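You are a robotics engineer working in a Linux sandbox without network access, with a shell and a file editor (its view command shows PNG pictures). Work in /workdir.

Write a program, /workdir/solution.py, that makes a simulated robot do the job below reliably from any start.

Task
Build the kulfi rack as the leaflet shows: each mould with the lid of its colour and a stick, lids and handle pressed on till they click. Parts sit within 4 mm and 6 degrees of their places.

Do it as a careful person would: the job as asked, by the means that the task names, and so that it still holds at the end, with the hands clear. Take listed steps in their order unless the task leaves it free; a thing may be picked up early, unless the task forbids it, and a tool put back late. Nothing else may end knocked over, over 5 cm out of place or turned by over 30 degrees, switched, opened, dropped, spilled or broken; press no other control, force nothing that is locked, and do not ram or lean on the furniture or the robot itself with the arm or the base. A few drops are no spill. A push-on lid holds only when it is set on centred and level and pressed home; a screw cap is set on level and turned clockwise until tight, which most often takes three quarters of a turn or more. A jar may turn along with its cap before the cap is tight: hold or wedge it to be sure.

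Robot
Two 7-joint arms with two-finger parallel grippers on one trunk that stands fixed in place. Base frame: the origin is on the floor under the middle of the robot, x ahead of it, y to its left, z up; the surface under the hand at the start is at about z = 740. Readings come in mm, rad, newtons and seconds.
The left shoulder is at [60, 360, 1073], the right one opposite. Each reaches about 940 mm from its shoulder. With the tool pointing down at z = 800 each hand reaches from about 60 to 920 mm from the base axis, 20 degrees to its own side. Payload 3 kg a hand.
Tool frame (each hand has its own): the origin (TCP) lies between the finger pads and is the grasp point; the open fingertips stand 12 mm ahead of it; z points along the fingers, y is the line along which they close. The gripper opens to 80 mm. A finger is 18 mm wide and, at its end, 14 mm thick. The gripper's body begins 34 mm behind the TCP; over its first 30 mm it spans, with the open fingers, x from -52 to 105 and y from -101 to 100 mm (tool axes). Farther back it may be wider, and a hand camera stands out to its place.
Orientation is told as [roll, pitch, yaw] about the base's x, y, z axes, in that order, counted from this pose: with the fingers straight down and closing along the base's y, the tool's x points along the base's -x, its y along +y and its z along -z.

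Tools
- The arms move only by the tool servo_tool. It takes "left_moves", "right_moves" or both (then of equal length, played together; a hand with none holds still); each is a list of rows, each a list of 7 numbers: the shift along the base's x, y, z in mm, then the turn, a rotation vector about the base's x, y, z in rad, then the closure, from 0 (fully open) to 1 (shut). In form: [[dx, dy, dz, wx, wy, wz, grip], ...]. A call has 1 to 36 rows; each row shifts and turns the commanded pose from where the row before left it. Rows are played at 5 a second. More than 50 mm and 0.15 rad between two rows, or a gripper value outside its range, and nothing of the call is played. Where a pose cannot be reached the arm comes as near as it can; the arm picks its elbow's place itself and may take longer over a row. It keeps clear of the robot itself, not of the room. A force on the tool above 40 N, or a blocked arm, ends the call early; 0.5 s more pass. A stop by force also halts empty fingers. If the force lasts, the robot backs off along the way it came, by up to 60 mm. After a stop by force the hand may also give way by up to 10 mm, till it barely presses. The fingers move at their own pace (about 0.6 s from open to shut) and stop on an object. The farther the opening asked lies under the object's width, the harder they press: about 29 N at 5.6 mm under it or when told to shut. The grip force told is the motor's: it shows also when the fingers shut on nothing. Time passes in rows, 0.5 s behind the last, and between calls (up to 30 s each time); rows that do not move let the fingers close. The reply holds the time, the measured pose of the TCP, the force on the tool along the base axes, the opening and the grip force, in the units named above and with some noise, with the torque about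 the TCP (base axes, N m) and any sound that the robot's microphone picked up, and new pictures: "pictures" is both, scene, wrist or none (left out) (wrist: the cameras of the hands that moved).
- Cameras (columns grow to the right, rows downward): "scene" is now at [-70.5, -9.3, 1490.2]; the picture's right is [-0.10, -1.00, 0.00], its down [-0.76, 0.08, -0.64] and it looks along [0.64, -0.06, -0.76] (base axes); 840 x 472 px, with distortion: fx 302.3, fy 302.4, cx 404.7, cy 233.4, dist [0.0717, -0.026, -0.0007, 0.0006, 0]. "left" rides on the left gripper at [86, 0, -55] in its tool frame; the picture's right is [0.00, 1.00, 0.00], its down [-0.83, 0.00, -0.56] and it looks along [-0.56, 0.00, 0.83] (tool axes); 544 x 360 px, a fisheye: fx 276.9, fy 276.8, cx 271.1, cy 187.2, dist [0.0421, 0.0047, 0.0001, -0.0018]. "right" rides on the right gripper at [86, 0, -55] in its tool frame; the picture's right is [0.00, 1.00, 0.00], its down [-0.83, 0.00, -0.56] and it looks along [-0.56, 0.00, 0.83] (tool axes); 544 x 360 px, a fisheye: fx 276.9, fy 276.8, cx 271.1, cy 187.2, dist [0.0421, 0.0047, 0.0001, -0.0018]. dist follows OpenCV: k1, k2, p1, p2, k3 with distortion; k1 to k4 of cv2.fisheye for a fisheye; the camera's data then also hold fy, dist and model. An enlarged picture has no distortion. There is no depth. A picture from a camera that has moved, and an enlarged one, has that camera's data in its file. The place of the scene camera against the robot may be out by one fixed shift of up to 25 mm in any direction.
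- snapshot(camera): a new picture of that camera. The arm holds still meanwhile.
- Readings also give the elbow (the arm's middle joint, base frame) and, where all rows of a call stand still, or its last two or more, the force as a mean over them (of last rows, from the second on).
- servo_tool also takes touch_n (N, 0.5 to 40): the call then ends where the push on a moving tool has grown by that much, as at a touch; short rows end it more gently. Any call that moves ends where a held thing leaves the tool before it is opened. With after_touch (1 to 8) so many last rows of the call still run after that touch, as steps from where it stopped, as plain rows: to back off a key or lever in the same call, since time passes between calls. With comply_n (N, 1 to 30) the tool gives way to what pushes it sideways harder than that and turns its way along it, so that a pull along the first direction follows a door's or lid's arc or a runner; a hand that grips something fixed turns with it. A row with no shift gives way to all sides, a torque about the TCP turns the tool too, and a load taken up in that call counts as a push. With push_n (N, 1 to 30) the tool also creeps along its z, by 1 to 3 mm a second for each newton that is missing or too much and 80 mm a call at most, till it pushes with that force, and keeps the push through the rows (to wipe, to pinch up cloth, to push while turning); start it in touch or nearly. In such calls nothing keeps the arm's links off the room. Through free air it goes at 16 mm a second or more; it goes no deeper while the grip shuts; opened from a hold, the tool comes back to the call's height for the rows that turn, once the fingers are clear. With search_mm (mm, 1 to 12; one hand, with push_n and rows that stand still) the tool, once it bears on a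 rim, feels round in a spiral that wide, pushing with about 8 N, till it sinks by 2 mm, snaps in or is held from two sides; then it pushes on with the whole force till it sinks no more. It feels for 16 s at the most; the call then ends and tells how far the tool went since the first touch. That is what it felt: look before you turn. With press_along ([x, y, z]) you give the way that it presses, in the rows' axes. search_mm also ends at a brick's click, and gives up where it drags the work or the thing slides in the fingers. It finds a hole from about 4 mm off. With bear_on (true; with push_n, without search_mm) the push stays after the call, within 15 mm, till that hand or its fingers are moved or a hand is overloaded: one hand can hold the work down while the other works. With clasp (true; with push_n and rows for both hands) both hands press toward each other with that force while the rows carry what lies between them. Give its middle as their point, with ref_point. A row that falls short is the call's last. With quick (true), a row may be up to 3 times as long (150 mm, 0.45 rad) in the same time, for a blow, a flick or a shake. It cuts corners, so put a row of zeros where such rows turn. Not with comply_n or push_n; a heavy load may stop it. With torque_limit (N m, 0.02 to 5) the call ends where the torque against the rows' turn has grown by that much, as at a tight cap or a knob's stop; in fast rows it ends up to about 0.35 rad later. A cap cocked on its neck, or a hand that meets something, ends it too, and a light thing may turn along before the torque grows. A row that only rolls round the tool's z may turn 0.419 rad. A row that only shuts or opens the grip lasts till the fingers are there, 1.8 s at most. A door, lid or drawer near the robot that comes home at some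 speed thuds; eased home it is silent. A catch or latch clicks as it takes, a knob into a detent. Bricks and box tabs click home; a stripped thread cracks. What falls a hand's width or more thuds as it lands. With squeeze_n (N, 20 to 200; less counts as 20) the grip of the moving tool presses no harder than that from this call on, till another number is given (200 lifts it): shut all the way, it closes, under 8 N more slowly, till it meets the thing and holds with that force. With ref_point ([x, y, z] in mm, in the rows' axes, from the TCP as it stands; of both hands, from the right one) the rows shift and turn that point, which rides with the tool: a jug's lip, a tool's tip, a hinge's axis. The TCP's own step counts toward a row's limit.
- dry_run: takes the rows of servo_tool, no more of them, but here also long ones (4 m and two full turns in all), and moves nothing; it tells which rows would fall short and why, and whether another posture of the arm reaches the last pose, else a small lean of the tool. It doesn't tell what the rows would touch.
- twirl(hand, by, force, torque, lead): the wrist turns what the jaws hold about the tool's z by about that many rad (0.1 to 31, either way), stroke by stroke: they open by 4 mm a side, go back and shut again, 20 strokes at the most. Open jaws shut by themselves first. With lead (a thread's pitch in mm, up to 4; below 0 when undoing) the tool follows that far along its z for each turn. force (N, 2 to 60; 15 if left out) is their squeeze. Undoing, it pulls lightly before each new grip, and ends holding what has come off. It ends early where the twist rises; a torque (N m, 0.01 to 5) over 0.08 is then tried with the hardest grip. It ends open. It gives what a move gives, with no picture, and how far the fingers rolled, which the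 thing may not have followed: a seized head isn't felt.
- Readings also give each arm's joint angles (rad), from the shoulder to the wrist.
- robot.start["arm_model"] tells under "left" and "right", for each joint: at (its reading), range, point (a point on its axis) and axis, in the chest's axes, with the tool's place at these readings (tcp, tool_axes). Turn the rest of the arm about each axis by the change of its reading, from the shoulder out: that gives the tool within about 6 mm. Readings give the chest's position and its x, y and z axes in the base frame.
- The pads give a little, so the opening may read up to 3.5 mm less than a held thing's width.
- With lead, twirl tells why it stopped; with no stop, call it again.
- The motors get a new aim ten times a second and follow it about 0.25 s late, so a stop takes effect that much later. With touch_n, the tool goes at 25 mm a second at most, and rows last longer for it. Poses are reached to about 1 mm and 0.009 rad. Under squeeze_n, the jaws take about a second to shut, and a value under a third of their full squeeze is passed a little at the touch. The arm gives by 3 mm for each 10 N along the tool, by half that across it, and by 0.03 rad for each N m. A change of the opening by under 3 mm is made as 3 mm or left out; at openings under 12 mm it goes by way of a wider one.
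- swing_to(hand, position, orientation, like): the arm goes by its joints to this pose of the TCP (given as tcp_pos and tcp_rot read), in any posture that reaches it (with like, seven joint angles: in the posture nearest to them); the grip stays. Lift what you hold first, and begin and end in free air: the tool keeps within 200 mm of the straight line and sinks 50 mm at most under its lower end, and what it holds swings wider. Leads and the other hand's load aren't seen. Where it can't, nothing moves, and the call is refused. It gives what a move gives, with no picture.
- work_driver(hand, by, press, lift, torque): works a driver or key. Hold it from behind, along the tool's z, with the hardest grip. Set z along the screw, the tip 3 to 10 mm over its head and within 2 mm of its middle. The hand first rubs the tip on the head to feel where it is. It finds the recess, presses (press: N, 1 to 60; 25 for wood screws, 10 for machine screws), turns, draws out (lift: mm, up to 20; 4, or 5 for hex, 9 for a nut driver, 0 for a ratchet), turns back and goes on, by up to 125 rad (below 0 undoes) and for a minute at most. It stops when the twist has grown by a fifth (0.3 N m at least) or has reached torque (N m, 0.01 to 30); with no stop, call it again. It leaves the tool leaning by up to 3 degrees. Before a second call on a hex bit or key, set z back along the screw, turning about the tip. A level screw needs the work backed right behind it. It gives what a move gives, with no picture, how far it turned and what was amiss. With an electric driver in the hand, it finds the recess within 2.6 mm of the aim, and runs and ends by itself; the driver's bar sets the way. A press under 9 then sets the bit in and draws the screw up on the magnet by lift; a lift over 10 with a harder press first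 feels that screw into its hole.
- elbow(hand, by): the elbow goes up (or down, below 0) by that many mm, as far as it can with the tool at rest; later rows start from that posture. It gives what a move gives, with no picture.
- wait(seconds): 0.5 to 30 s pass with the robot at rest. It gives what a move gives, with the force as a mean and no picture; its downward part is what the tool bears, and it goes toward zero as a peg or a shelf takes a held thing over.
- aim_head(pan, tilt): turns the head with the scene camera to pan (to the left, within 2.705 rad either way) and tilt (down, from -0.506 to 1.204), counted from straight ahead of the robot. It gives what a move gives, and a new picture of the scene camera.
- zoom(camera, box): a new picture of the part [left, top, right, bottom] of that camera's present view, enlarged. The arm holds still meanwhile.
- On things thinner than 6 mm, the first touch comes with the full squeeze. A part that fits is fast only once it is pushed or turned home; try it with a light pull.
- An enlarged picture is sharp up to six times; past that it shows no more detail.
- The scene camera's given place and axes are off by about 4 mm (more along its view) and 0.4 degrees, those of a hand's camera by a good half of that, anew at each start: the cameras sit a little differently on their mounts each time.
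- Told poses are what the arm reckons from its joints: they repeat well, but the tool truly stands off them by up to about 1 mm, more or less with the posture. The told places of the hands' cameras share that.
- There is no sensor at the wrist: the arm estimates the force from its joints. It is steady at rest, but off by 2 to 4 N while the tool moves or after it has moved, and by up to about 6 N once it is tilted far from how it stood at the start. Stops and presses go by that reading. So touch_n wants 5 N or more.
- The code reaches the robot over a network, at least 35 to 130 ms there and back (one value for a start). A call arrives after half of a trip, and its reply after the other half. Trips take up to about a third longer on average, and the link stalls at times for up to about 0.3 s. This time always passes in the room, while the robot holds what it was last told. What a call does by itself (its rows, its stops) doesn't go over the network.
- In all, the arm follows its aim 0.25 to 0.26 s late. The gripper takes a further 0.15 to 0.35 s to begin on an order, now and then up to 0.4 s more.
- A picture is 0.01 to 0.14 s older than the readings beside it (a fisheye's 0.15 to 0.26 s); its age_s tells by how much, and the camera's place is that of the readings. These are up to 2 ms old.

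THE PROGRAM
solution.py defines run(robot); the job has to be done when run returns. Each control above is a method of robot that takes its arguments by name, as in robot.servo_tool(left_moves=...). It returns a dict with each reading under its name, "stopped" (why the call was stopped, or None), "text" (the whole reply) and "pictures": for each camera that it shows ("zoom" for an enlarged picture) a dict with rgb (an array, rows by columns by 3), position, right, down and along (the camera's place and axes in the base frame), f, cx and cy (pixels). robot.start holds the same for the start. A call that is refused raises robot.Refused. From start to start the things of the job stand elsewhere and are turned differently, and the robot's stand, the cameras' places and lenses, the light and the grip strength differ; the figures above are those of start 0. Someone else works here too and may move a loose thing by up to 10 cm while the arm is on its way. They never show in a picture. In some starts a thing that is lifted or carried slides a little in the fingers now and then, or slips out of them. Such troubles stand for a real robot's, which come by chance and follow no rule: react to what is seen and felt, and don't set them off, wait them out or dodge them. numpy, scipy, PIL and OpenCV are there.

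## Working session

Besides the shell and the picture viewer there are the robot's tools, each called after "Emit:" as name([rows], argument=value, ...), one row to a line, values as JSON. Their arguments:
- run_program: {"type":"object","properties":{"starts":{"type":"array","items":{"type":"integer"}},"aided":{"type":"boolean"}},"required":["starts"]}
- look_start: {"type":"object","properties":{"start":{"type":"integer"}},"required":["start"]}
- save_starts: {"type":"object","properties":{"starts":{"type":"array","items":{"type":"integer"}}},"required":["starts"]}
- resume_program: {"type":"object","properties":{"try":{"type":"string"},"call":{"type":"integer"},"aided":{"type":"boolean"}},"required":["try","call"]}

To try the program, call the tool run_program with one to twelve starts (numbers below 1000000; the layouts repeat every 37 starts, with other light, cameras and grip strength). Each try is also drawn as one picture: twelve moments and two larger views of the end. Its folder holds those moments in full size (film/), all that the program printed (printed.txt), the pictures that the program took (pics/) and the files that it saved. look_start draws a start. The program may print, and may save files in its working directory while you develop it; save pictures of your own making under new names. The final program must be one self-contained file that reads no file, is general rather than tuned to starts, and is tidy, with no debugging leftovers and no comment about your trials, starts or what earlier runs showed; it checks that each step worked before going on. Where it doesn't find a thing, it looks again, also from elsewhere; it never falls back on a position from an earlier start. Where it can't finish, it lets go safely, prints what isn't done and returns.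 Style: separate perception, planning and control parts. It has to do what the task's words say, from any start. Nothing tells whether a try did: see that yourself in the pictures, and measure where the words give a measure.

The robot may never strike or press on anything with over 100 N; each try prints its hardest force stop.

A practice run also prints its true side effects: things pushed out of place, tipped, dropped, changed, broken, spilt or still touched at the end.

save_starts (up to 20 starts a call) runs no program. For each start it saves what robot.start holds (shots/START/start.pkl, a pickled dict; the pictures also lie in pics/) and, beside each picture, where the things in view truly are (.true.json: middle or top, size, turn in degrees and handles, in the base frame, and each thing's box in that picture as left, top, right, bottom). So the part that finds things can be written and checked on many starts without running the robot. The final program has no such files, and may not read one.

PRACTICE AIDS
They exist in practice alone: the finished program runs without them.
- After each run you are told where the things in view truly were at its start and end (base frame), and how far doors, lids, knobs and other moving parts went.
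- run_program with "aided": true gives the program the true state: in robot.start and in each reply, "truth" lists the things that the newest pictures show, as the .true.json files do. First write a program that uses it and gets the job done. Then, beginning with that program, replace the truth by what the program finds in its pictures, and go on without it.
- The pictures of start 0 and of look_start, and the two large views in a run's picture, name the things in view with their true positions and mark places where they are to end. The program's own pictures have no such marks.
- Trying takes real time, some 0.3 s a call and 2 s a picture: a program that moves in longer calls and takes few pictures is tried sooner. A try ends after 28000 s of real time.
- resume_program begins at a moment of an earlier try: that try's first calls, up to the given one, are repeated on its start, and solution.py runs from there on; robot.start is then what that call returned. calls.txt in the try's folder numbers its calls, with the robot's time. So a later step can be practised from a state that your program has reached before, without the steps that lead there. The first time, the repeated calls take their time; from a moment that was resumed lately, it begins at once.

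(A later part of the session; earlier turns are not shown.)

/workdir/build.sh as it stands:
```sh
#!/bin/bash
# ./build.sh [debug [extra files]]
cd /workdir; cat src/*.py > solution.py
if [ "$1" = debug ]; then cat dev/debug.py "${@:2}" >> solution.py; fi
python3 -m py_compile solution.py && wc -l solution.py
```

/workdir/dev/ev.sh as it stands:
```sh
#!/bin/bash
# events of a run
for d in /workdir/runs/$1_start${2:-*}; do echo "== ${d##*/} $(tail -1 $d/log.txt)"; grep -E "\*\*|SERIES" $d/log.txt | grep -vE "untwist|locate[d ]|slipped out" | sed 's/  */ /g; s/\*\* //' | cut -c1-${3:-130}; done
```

```bash
cd /workdir/dev; for s in 2 3 7 9 12; do ./ev.sh 030 $s | awk '!s[substr($0,index($0,$2))]++' | head -32; done
```

```text
== 030_start2  4092 real 5693 s
 156 DROPPED post [ 581. -173.9 829.7] gap 0.0
 170 LANDED post True [262.5 91.4 43.5] lean 0 dir 174 TRUE [262.2 90.5 43.7] 0
 385 LANDED green mould True [-286.6 -58.3 41.4] lean 0 dir 176 TRUE [-286.8 -58.5 40.8] 0
 426 LANDED green mould True [-249.2 18.9 16. ] lean 85 dir 89 TRUE [-249.1 17.7 16.9] 85
 486 DROPPED purple mould [836.2 173.1 906.4] gap 0.0
 506 LANDED purple mould True [-236.8 74.9 17.1] lean 85 dir 151 TRUE [-236.6 73.8 16.9] 85
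 522 LANDED green mould True [-290. 13.7 16.3] lean 84 dir 102 TRUE [-290. 12.8 16.7] 85
 525 SERIES [c47 at [954.6 236.3 761.8] way [-8.2 5.7 0. ] len 90 lean 28 -> [845.4 311.2 757.5]]
 525 STEP RAKE green mould [919.6 260.3 757.5] l-21:4
 658 LANDED green mould True [-298.9 -84.3 17.1] lean 85 dir 83 TRUE [-299. -84.2 16.8] 85
 658 SERIES [c37 at [872. 347.6 758.3] way [-8. -6. 0.] len 75 lean 0 -> [798.1 291.8 758.3]]
 701 LANDED green mould True [-224.3 -108.6 17.5] lean 85 dir 60 TRUE [-224.3 -109.1 17.2] 85
 755 DROPPED green mould [798.9 294. 835.5] gap 0.0
 774 LANDED green mould True [-223.8 -90.6 17.2] lean 85 dir 76 TRUE [-223.2 -90.7 17.2] 85
 862 LANDED green mould True [-233.4 -80.6 41.4] lean 0 dir 178 TRUE [-233.4 -81. 41.1] 0
 899 SERIES [c44 at [928.8 162.5 758.2] way [-2.6 9.7 0. ] len 90 lean 15 -> [900.7 266.4 758.2]] [c42 at [941.7 277.5 761.6] way 
 899 STEP RAKE purple mould [924.2 179.5 758.2] l-21:4
 979 LANDED purple mould True [-260.9 -11.2 16. ] lean 85 dir 178 TRUE [-261.3 -12.2 16.9] 85
 979 SERIES [c41 at [893.1 244.9 757.1] way [-6.7 7.4 0. ] len 90 lean 15 -> [821.3 325. 757.1]]
 1026 LANDED purple mould True [-241.7 -104.6 16.6] lean 85 dir 26 TRUE [-241.4 -105.2 17.1] 85
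 1106 LANDED purple mould True [79.8 -0.2 55.8] lean 8 dir 61 TRUE [79.9 0. 55.5] 8
 1106 purple mould: the purple mould did not stay in its seat
 1415 LANDED pink lid True [-200.7 157.6 23. ] lean 90 dir 14
 1446 DROPPED purple lid [554.3 -74.6 796.8] gap 0.0
 1462 LANDED purple lid True [221.4 -22.5 10.6] lean 0 dir 164
 1510 pink lid: no part can be brought there
 1510 SKIP ['pink lid']
 1535 DROPPED stick [ 675. -166.9 858.3] gap 0.0
 1572 LANDED stick True [181.6 150.2 71.3] lean 2 dir 153
 1689 SKIP ['pink stick']
 1721 DROPPED handle [618.7 128.5 852.3] gap 0.0
== 030_start3   791 real 886 s
 749 LANDED post True [-153.2 162.8 35.7] lean 9 dir 113 TRUE [-122.2 0.3 43.2] 0
 775 right post: the fingers have no room at the post
 786 right post: no part can be brought there
 786 SKIP ['right post']
 786 SKIP ['deck']
 786 SKIP ['orange mould', 'green mould', 'pink mould', 'purple mould']
 786 SKIP ['orange lid', 'green lid', 'pink lid', 'purple lid']
 786 SKIP ['orange stick', 'green stick', 'pink stick', 'purple stick']
 786 SKIP ['handle']
 791 The rack is built.
== 030_start7   520 real 672 s
 216 LANDED post True [182.7 158.9 42.2] lean 0 dir 160 TRUE [182. 158.5 42.3] 0
 252 LANDED post True [183.2 159.4 42.1] lean 0 dir 166 TRUE [182.7 157.8 42.3] 0
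 323 DROPPED deck [602. -38.7 900.3] gap 0.0
 505 LANDED deck True [ 33.7 -132.4 6.7] lean 0 dir 46 TRUE [14.6 15.9 63.9] 27
 516 deck: no part can be brought there
 516 SKIP ['deck']
 516 SKIP ['orange mould', 'green mould', 'pink mould', 'purple mould']
 516 SKIP ['orange lid', 'green lid', 'pink lid', 'purple lid']
 516 SKIP ['orange stick', 'green stick', 'pink stick', 'purple stick']
 516 SKIP ['handle']
 520 The rack is built.
== 030_start9  9828 real 12225 s
 246 DROPPED post [ 512.4 -193.6 889.5] gap 0.0
 805 LANDED post False [281.7 57.3 43.3] lean 0 dir 145 TRUE [-121.7 -0.8 43.6] 0
 878 LANDED post True [305.1 64.3 54.7] lean 3 dir 1 TRUE [-121.7 -0.8 43.6] 0
 888 right post: the fingers have no room at the post
 906 right post: the fingers closed to 0 mm, not on the post
 1538 LANDED post False [283.7 74.9 54.6] lean 3 dir 1 TRUE [-121.7 -0.8 43.6] 0
 1568 LANDED post True [283.6 103.3 36.7] lean 1 dir 16 TRUE [-121.7 -0.8 43.6] 0
 1644 right post: the post can't be set there as it is held
 2257 LANDED post False [284. 99.5 47.3] lean 13 dir 48 TRUE [-121.7 -0.8 43.6] 0
 2538 LANDED post True [277.9 102.2 56.2] lean 3 dir 91 TRUE [-121.7 -0.8 43.6] 0
 2560 LANDED holder True [223. 70.4 25.3] lean 0 dir 20
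 2616 right post: the fingers closed to 4 mm, not on the post
 3254 LANDED post False [283.1 94.7 56.2] lean 3 dir 91 TRUE [-121.7 -0.8 43.6] 0
 3273 LANDED post True [279.1 96.1 69. ] lean 2 dir 105 TRUE [-121.7 -0.8 43.6] 0
 3383 LANDED post True [270.9 92.3 79.8] lean 2 dir 110 TRUE [-121.7 -0.8 43.6] 0
 4014 LANDED post False [282.4 91.2 79.8] lean 2 dir 110 TRUE [-121.7 -0.8 43.6] 0
 4108 LANDED post True [278.4 106.7 63. ] lean 3 dir 90 TRUE [-121.7 -0.8 43.6] 0
 4199 right post: the fingers closed to 5 mm, not on the post
 4822 LANDED post False [279.6 94.1 63. ] lean 3 dir 91 TRUE [-121.7 -0.8 43.6] 0
 4889 LANDED post True [208.3 220.1 4.1] lean 98 dir 100 TRUE [-121.7 -0.8 43.6] 0
 4894 SERIES [c36 at [ 658.6 -252. 741. ] way [-5.8 -8.1 0. ] len 20 lean 0 -> [ 668.6 -274.1 743.7]] [c36 at [ 646.9 -268.3 741. 
 4894 STEP RAKE post [ 674.2 -268.1 743.7] r+0:0
 5444 LANDED post False [216.5 220.5 4.2] lean 98 dir 130 TRUE [-121.7 -0.8 43.6] 0
 5465 LANDED post True [211.4 221.9 4.1] lean 98 dir 120 TRUE [-121.7 -0.8 43.6] 0
 5465 SERIES [c37 at [ 653. -261.7 741. ] way [-2.7 -9.6 0. ] len 25 lean 0 -> [ 668.6 -282.9 743.7]] [c36 at [ 646.3 -285.8 741. 
 5969 LANDED post False [222.7 226.7 4.2] lean 98 dir 153 TRUE [-121.7 -0.8 43.6] 0
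 5989 LANDED post True [214.1 223.9 4.1] lean 98 dir 143 TRUE [-121.7 -0.8 43.6] 0
 5989 SERIES [c36 at [ 650.3 -274.1 740.9] way [ 1.4 -9.9 0. ] len 20 lean 0 -> [ 672.8 -283.2 743.7]] [c36 at [ 653.1 -293.9 740.
 6524 LANDED post False [219.9 229.9 4.1] lean 98 dir 174 TRUE [-121.7 -0.8 43.6] 0
 6544 LANDED post True [215.4 228.5 4. ] lean 98 dir 179 TRUE [-121.7 -0.8 43.6] 0
 6544 SERIES [c36 at [ 661.9 -297.3 740.9] way [-7. 7.2 0. ] len 20 lean 0 -> [ 668.5 -273.9 743.6]] [c38 at [ 648. -283. 740.9] w
== 030_start12  1221 real 1646 s
 171 DROPPED post [ 479.2 -284.4 829.5] gap 0.0
 194 LANDED post True [296.1 -25.3 43.6] lean 0 dir 161 TRUE [295.8 -26. 43.5] 0
 230 DROPPED post [736.1 -12.9 873.7] gap 0.0
 244 LANDED post True [-87.1 -3.5 21.2] lean 85 dir 31 TRUE [-87.7 -3.8 21.1] 85
 320 SERIES [c36 at [746.8 29.8 765.5] way [-1.5 -9.9 0. ] len 60 lean 15 -> [733.2 -63. 762.1]]
 320 STEP RAKE post [741.9 -3.6 762.1] r+0:0
 391 LANDED post True [-82.3 -0.8 20.1] lean 86 dir 26 TRUE [-83. -1.1 20.4] 87
 391 SERIES [c36 at [750.7 24.2 763.5] way [-2.3 -9.7 0. ] len 60 lean 15 -> [728.8 -67.1 760.7]]
 448 LANDED post True [-80.5 2.2 20.4] lean 94 dir 23 TRUE [-83.9 0.4 20.4] 86
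 456 holder: the stick does not show between the fingers
 460 right post: the stick is not in
 509 LANDED stick True [297.2 30.5 3.2] lean 90 dir 174 TRUE [320. 11.5 70.9] 0
 509 SERIES [c28 at [732.9 -31.8 759.8] way [ 9.6 -2.9 0. ] len 5 lean 0 -> [745.2 -12. 761. ]]
 509 STEP RAKE post [743.2 -11.7 761. ] r+0:0
 579 LANDED post True [-83.7 3.4 20.6] lean 94 dir 41 TRUE [-85.6 0.7 21.5] 85
 622 right post: the post can't be set there as it is held
 622 right post: the post is not in
 772 right post: the post does not go in
 975 deck: the deck does not go in
 978 deck: the deck does not show between the fingers
 982 deck: the deck is not in
 1032 LANDED deck True [ -14. -173.8 24.1] lean 0 dir 124
 1105 deck: the right arm falls short of its goal
 1150 LANDED deck True [ -9.3 -174.1 24. ] lean 0 dir 67 TRUE [ -9. -174.6 21.4] 0
 1184 DROPPED deck [599.4 12.5 902.8] gap 0.0
 1204 LANDED deck True [ -19.4 -172.7 5.9] lean 0 dir 33 TRUE [-264. -337.9 -739.1] 0
 1217 deck: no part can be brought there
 1217 SKIP ['deck']
 1217 SKIP ['orange mould', 'green mould', 'pink mould', 'purple mould']
 1217 SKIP ['orange lid', 'green lid', 'pink lid', 'purple lid']
 1217 SKIP ['orange stick', 'green stick', 'pink stick', 'purple stick']
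```

```bash
cd /workdir; awk '/STEP right post/{f=1} f{print; if(++k>48) exit}' runs/030_start3/log.txt | cut -c1-175; echo ....; grep -E "confirm|inspect" runs/030_start3/log.txt | cut -c1-150 | head -20
```

```text
  200 STEP right post r-21:19 [ 453.7 -309.   782.1]
  212    #86 r 35  [ 454.1 -308.7  836.3] [  0.  -21.1 -29. ] F [-0.9  0.   0. ] gap 49.9
  212  fit112 sight post q0.85 d [0.8 0.5 0.1] lean 0.1 dyaw -0.0 ERR [0.6 0.9 0.1] tilt 0
  213    #88 r 2  [ 454.  -308.8  836.4] [  0.  -21.1 -29. ] F [-0.9 -0.1 -0.2] gap 35.9
  216    #89 r 10 {'touch_n': 10} [ 454.4 -308.5  788.2] [ -0.1 -21.1 -29. ] F [-0.5 -0.5 -0.4] gap 35.9
  217    #90 r 2  [ 454.4 -308.4  788.3] [  0.  -21.1 -29. ] F [-0.4 -0.5 -0.5] gap 35.9
  218    #91 r 3  [ 454.5 -308.4  788.2] [  0.  -21.1 -29. ] F [-0.7 -0.3 -0.3] gap 17.9
  220    #92 r 7  [ 454.5 -308.4  836.3] [  0. -21. -29.] F [ 0.6  0.1 -0.5] gap 0.0 stopped in row 7 (right hand): the held thing left the tool
  220 ** right post: the post slipped out of the fingers
  221    #93 r 2  [ 454.6 -308.3  836.2] [  0. -21. -29.] F [ 0.6  0.1 -0.7] gap 36.0
  221 ** locate post [ 454.4 -308.8  830.2]
  224    #94 wait
  232    #96 r 33  [ 461.5 -348.2  975.4] [ -0.1  -0.2 100. ] F [ 0.4  0.8 -0.6] gap 79.6
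  232  fit113 guess post q0.46 d [ 3.8 -2.7  0. ] lean 0.1 dyaw 0.0 ERR [-1.6 -1.8  0.1] tilt 11
  232  fit114 find post q0.46 d [-2. -8.  0.] lean 0.0 dyaw -0.0 ERR [-1.6 -1.8  0. ] tilt 11
  232  fit115 find post q0.25 d [13.4 -2.6 -0. ] lean 0.0 dyaw -0.0 ERR [-119.2    0.1   -0. ] tilt 11
  232  fit116 find post q0.35 d [ 1.9  9.  -0. ] lean 0.0 dyaw -0.0 ERR [-71.2 -47.7  -0. ] tilt 11
  232  fit117 find post q0.37 d [-1.7 -9.6  0. ] lean 0.0 dyaw -0.0 ERR [  5.7 178.7   0. ] tilt 11
  232  fit118 find post q0.28 d [11.1 -5.4  0. ] lean 0.0 dyaw -0.0 ERR [-177.5   25.3    0. ] tilt 11
  232  fit119 find post q0.27 d [15.9 -8.7 -0. ] lean 0.0 dyaw -0.0 ERR [-169.2   50.1   -0. ] tilt 11
  232  fit120 find post q0.43 d [-1.2  5.6 -0. ] lean 90.0 dyaw 167.5 ERR [ -0.8  15.3 -33.1] tilt 11
  232  fit121 find post q0.40 d [-3.3 -4.1  0. ] lean 90.0 dyaw -168.5 ERR [ -2.9   2.2 -33.1] tilt 11
  232  fit122 find post q0.37 d [-9.4  9.8  0. ] lean 90.0 dyaw 172.4 ERR [-58.  159.5 -33.1] tilt 11
  232  fit123 find post q0.34 d [-8.   3.2  0. ] lean 90.0 dyaw 17.8 ERR [-56.6 153.  -33.1] tilt 11
  232  fit124 find post q0.29 d [-5.8 -3.   0. ] lean 90.0 dyaw 4.9 ERR [-85.9 -52.7 -33.1] tilt 11
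  232  fit125 find post q0.32 d [-6.6  8.3  0. ] lean 90.0 dyaw -174.6 ERR [-72.7  70.6 -33.1] tilt 11
  236    #99 r 4  [ 465.6 -350.7  975.2] [ -0.1  -0.2 100. ] F [ 0.3  1.  -0.8] gap 79.6
  236  fit126 inspect post q0.33 d [  2.1 -10.7  -0. ] lean 0.1 dyaw 0.0 ERR [  0.5 -12.5   0.1] tilt 11
  240    #102 r 16  [ 497.5 -335.6  974.6] [  0.1   0.1 160. ] F [ 1.2  0.4 -1.2] gap 79.6
  240 ** untwist right [  88.5  -66.5  -77.1  140.4  -65.5   79.9 -110.7]
  242    #103 r 7  [ 497.2 -335.3 1130.5] [  0.1   0.1 160. ] F [0.7 1.  0.1] gap 79.6
  244    #104 r 6  [ 450.1 -219.9 1139.7] [  0.1   0.1 160.1] F [ 0.8 -0.4  0.8] gap 79.6
  247    #105 swing_to
  255    #106 r 36  [ 497.8 -335.3  974.6] [  0.    0.  160.2] F [ 0.8  0.  -0.5] gap 79.6
  256    #107 r 1  [ 497.8 -335.3  974.7] [  0.    0.  160.2] F [ 1.  -0.1 -0.4] gap 79.6
  256  fit127 confirm post q0.29 d [-0.1 -0.1  0. ] lean 0.1 dyaw 0.0 ERR [  0.4 -12.6   0.2] tilt 11
  256  fit128 confirm post q0.33 d [ 0.7 -6.4 12. ] lean 3.1 dyaw 0.5 ERR [  1.3 -18.9  12.2] tilt 11
  260    #110 r 16  [ 465.7 -350.6  975.1] [ -0.2   0.1 100.2] F [0.8 0.4 0.1] gap 79.6
  260  fit129 inspect post q0.31 d [ 2.1 -8.6  0. ] lean 0.0 dyaw 0.0 ERR [  0.5 -10.4   0. ] tilt 11
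  265    #113 r 16  [ 498.  -333.2  974.8] [  0.    0.  160.2] F [ 0.8 -0.4 -0.9] gap 79.6
  265  fit130 confirm post q0.31 d [ 0.2 -1.9  0. ] lean 0.0 dyaw -0.0 ERR [  0.6 -12.4   0. ] tilt 11
  265  fit131 confirm post q0.38 d [ -1.7   6.4 -19.5] lean 0.8 dyaw -0.9 ERR [ -1.3  -4.  -19.5] tilt 11
  267    #116 r 4  [ 491.8 -322.8  974.6] [  0.    0.  160.2] F [0.1 0.7 0.3] gap 79.6
  267  fit132 guess post q0.67 d [ 9.6 -0.7 -0. ] lean 0.1 dyaw -0.0 ERR [4.3 0.1 0.1] tilt 11
  267  fit133 find post q0.67 d [ 5.2 -1.1 -0. ] lean 0.0 dyaw 0.0 ERR [ 4.1  0.2 -0. ] tilt 11
  267  fit134 find post q0.35 d [-5.9 11.8  0. ] lean 0.0 dyaw -0.0 ERR [-150.6  160.     0. ] tilt 11
  267  fit135 find post q0.29 d [ 2.9  7.5 -0. ] lean 0.0 dyaw -0.0 ERR [-162.7  169.7   -0. ] tilt 11
  267  fit136 find post q0.35 d [-11.    2.2   0. ] lean 90.0 dyaw -163.1 ERR [-50.6 157.4 -33.1] tilt 11
  267  fit137 find post q0.33 d [ 7.7  1.7 -0. ] lean 90.0 dyaw 169.2 ERR [ -3.9   3.  -33.1] tilt 11
....
  236  fit126 inspect post q0.33 d [  2.1 -10.7  -0. ] lean 0.1 dyaw 0.0 ERR [  0.5 -12.5   0.1] tilt 11
  256  fit127 confirm post q0.29 d [-0.1 -0.1  0. ] lean 0.1 dyaw 0.0 ERR [  0.4 -12.6   0.2] tilt 11
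  256  fit128 confirm post q0.33 d [ 0.7 -6.4 12. ] lean 3.1 dyaw 0.5 ERR [  1.3 -18.9  12.2] tilt 11
  260  fit129 inspect post q0.31 d [ 2.1 -8.6  0. ] lean 0.0 dyaw 0.0 ERR [  0.5 -10.4   0. ] tilt 11
  265  fit130 confirm post q0.31 d [ 0.2 -1.9  0. ] lean 0.0 dyaw -0.0 ERR [  0.6 -12.4   0. ] tilt 11
  265  fit131 confirm post q0.38 d [ -1.7   6.4 -19.5] lean 0.8 dyaw -0.9 ERR [ -1.3  -4.  -19.5] tilt 11
  273  fit142 inspect post q0.30 d [ -2.8 -12.4  -0. ] lean 0.1 dyaw -0.0 ERR [  1.4 -12.3   0.1] tilt 11
  277  fit143 confirm post q0.26 d [ 0.  -0.2  0. ] lean 0.1 dyaw 0.0 ERR [  1.5 -12.4   0.1] tilt 11
  277  fit144 confirm post q0.31 d [ 2.3 -7.4 15. ] lean 2.4 dyaw -3.3 ERR [  3.8 -19.7  15.1] tilt 11
  282  fit145 inspect post q0.32 d [ -2.5 -12.1  -0. ] lean 0.0 dyaw 0.0 ERR [  1.6 -12.   -0. ] tilt 11
  286  fit146 confirm post q0.30 d [-1.  -0.6  0. ] lean 0.0 dyaw 0.0 ERR [  0.6 -12.6  -0. ] tilt 11
  286  fit147 confirm post q0.41 d [ -2.5   8.  -18.2] lean 0.9 dyaw -0.1 ERR [ -0.9  -3.9 -18.2] tilt 11
  309  fit161 inspect post q0.29 d [12.3 17.3  0. ] lean 90.0 dyaw -9.8 ERR [ 17.2   8.5 -33.1] tilt 11
  313  fit162 confirm post q0.22 d [ 1.8 -2.4 -0. ] lean 90.0 dyaw 5.7 ERR [ 19.    6.2 -33.1] tilt 11
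  313  fit163 confirm post q0.25 d [ 2.  -0.5  0.3] lean 73.9 dyaw -1.4 ERR [ 19.3   8.  -32.8] tilt 11
  318  fit164 inspect post q0.28 d [16.  15.7 -0. ] lean 90.0 dyaw 5.6 ERR [ 16.9   9.9 -33.1] tilt 11
  322  fit165 confirm post q0.21 d [ 0.1 -0.9  0. ] lean 90.0 dyaw 4.5 ERR [ 17.    9.  -33.1] tilt 11
  322  fit166 confirm post q0.23 d [ 0.7 -0.9  1.9] lean 91.3 dyaw 161.6 ERR [ 17.7   9.  -31.2] tilt 11
  342  fit180 inspect post q0.31 d [ 2.   1.1 -0. ] lean 0.1 dyaw -0.0 ERR [-1.9 -1.2  0.1] tilt 11
  346  fit181 confirm post q0.38 d [5.3 1.4 0. ] lean 0.1 dyaw -0.0 ERR [3.4 0.3 0.1] tilt 11
```

```bash
cd /workdir; awk '$1>=180 && $1<=262' runs/030_start7/log.txt | grep -v " find " | cut -c1-175 | head -60
```

```text
  181    #77 r 7  [748.2   2.4 838.8] [  0.  -20.9  84.8] F [-2.3 -1.  -0.7] gap 35.8
  182    #78 r 2  [748.2   2.5 840.3] [  0.  -20.9  84.8] F [-2.1 -0.5 -1.6] gap 35.8
  182  fit98 sees_in_place post q0.87 d [ 0.4 -0.7  0.4] lean 0.1 dyaw -0.0 ERR [ 0.3 -0.6  0.4] tilt 0
  182 STEP right post r-28:8 [ 614.6 -315.7  782.5]
  190    #81 r 29  [ 614.9 -315.8  837.7] [ -0.3 -28.1 -38.4] F [-1.  -0.8  0.7] gap 49.8
  190  fit99 sight post q0.80 d [ 0.3  0.6 -0. ] lean 0.1 dyaw -0.0 ERR [ 0.1 -0.8  0.5] tilt 0
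  192    #83 r 2  [ 615.1 -314.5  837.6] [ -0.3 -28.1 -38.4] F [-0.7 -0.5  0.8] gap 35.8
  194    #84 r 10 {'touch_n': 10} [ 615.2 -314.8  788.7] [ -0.2 -28.1 -38.5] F [-1.6 -0.1  0.7] gap 35.8
  195    #85 r 2  [ 615.1 -314.8  788.8] [ -0.2 -28.1 -38.4] F [-1.6  0.   0.7] gap 35.8
  197    #86 r 3  [ 615.1 -314.8  788.8] [ -0.2 -28.1 -38.4] F [-1.6  0.   0.7] gap 18.1
  199    #87 r 7  [ 614.9 -314.5  835.8] [ -0.2 -28.1 -38.4] F [-2.7 -1.8 -1. ] gap 6.9
  199 ** right post: the post slipped out of the fingers
  200    #88 r 2  [ 614.8 -314.4  836.9] [ -0.2 -28.1 -38.4] F [-2.3 -2.3 -0.5] gap 35.8
  200 ** locate post [ 614.7 -314.8  829.5]
  203    #89 wait
  208    #91 r 23  [ 584.5 -340.   975. ] [ 0.3  0.  39.9] F [-1.3 -1.2  0.9] gap 79.9
  208  fit100 guess post q0.76 d [-0.5 -1.  -0. ] lean 0.1 dyaw -0.0 ERR [-0.4 -1.8  0.5] tilt 0
  212    #94 r 4  [ 584.4 -341.4  975.1] [ 0.3  0.  39.9] F [-0.4 -1.   0.7] gap 79.9
  212  fit109 inspect post q0.84 d [0.1 1.  0. ] lean 0.0 dyaw -0.0 ERR [-0.1 -0.6  0. ] tilt 0
  216    #97 r 16  [ 621.6 -354.7  975.5] [  0.1  -0.1 100.4] F [-1.2 -0.8  0.3] gap 79.9
  216  fit110 confirm post q0.78 d [ 0.1  0.1 -0.1] lean 0.0 dyaw -0.0 ERR [-0.  -0.6 -0.1] tilt 0
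  216  fit111 confirm post q0.81 d [ 0.2  0.1 -0.6] lean 0.2 dyaw 0.1 ERR [ 0.  -0.5 -0.6] tilt 0
  216 ** located post True [ 614.7 -314.8  781.9] lean 0
  216 ** LANDED post True [182.7 158.9  42.2] lean 0 dir 160 TRUE [182.  158.5  42.3] 0
  216 STEP right post r-28:8 [ 614.7 -314.8  781.9]
  226    #100 r 35  [ 615.7 -315.3  837. ] [ -0.4 -28.2 -36.1] F [-1.7 -0.6  0.7] gap 49.8
  226  fit112 sight post q0.79 d [0.  0.3 0. ] lean 0.0 dyaw -0.0 ERR [ 0.  -0.3 -0.1] tilt 0
  228    #102 r 2  [ 615.6 -315.3  837. ] [ -0.4 -28.2 -36. ] F [-1.7 -0.7  0.7] gap 35.8
  229    #103 r 2  [ 614.7 -314.5  837.3] [  0.1 -27.9 -36.3] F [-1.8 -0.7  0.5] gap 35.8
  232    #104 r 10 {'touch_n': 10} [ 614.9 -314.3  787.8] [  0.1 -27.9 -36.3] F [ 0.  -1.6  1.1] gap 35.8
  232    #105 r 2  [ 614.9 -314.5  787.7] [  0.1 -27.9 -36.3] F [ 0.  -1.5  1.1] gap 35.8
  234    #106 r 3  [ 614.9 -314.4  787.7] [  0.1 -27.9 -36.3] F [-0.1 -1.4  1.2] gap 18.1
  236    #107 r 7  [ 615.1 -314.8  836. ] [  0.1 -27.9 -36.3] F [-1.5 -1.2 -0.3] gap 0.0 stopped in row 7 (right hand): the held thing left the tool
  236 ** right post: the post slipped out of the fingers
  237    #108 r 2  [ 615.1 -314.6  836. ] [  0.1 -27.9 -36.3] F [-1.6 -1.3 -0.3] gap 36.0
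  237 ** locate post [ 614.8 -315.   830.2]
  240    #109 wait
  245    #111 r 22  [ 583.6 -340.7  975.5] [ 0.  -0.2 39.7] F [ 0.2 -0.4 -1.3] gap 79.9
  245  fit113 guess post q0.77 d [-0.7 -1.4 -0.1] lean 0.0 dyaw -0.0 ERR [ 0.3 -1.6 -0.1] tilt 0
  248    #114 r 4  [ 583.6 -341.8  975.5] [ 0.  -0.2 40.2] F [-0.2 -0.8 -0.7] gap 79.9
  248  fit121 inspect post q0.86 d [0.5 0.3 0. ] lean 0.0 dyaw -0.0 ERR [ 0.8 -1.3 -0.1] tilt 0
  252    #117 r 16  [ 621.2 -355.1  975.4] [  0.   -0.1 100. ] F [-2.  -1.3  0.4] gap 79.9
  252  fit122 confirm post q0.86 d [ 0.1  0.1 -0.1] lean 0.0 dyaw -0.0 ERR [ 0.9 -1.2 -0.2] tilt 0
  252  fit123 confirm post q0.86 d [ 0.1  0.1 -0.2] lean 0.1 dyaw 0.0 ERR [ 0.9 -1.2 -0.3] tilt 0
  252 ** located post True [ 614.6 -315.5  781.8] lean 0
  252 ** LANDED post True [183.2 159.4  42.1] lean 0 dir 166 TRUE [182.7 157.8  42.3] 0
  252 STEP right post r-28:8 [ 614.6 -315.5  781.8]
```

```bash
cd /workdir && ./build.sh && wc -l src/*.py solution.py && ls runs | tail -12
```

```text
2678 solution.py
   403 src/a_geometry.py
   303 src/b_fit.py
   261 src/c_find.py
   690 src/d_plan.py
   299 src/e_control.py
   270 src/f_watch.py
   233 src/g_handle.py
   219 src/h_job.py
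  2678 solution.py
  5356 total
026_start35
027_start35
028_start13
028_start35
029_start0
029_start35
030_start12
030_start2
030_start3
030_start5
030_start7
030_start9
```

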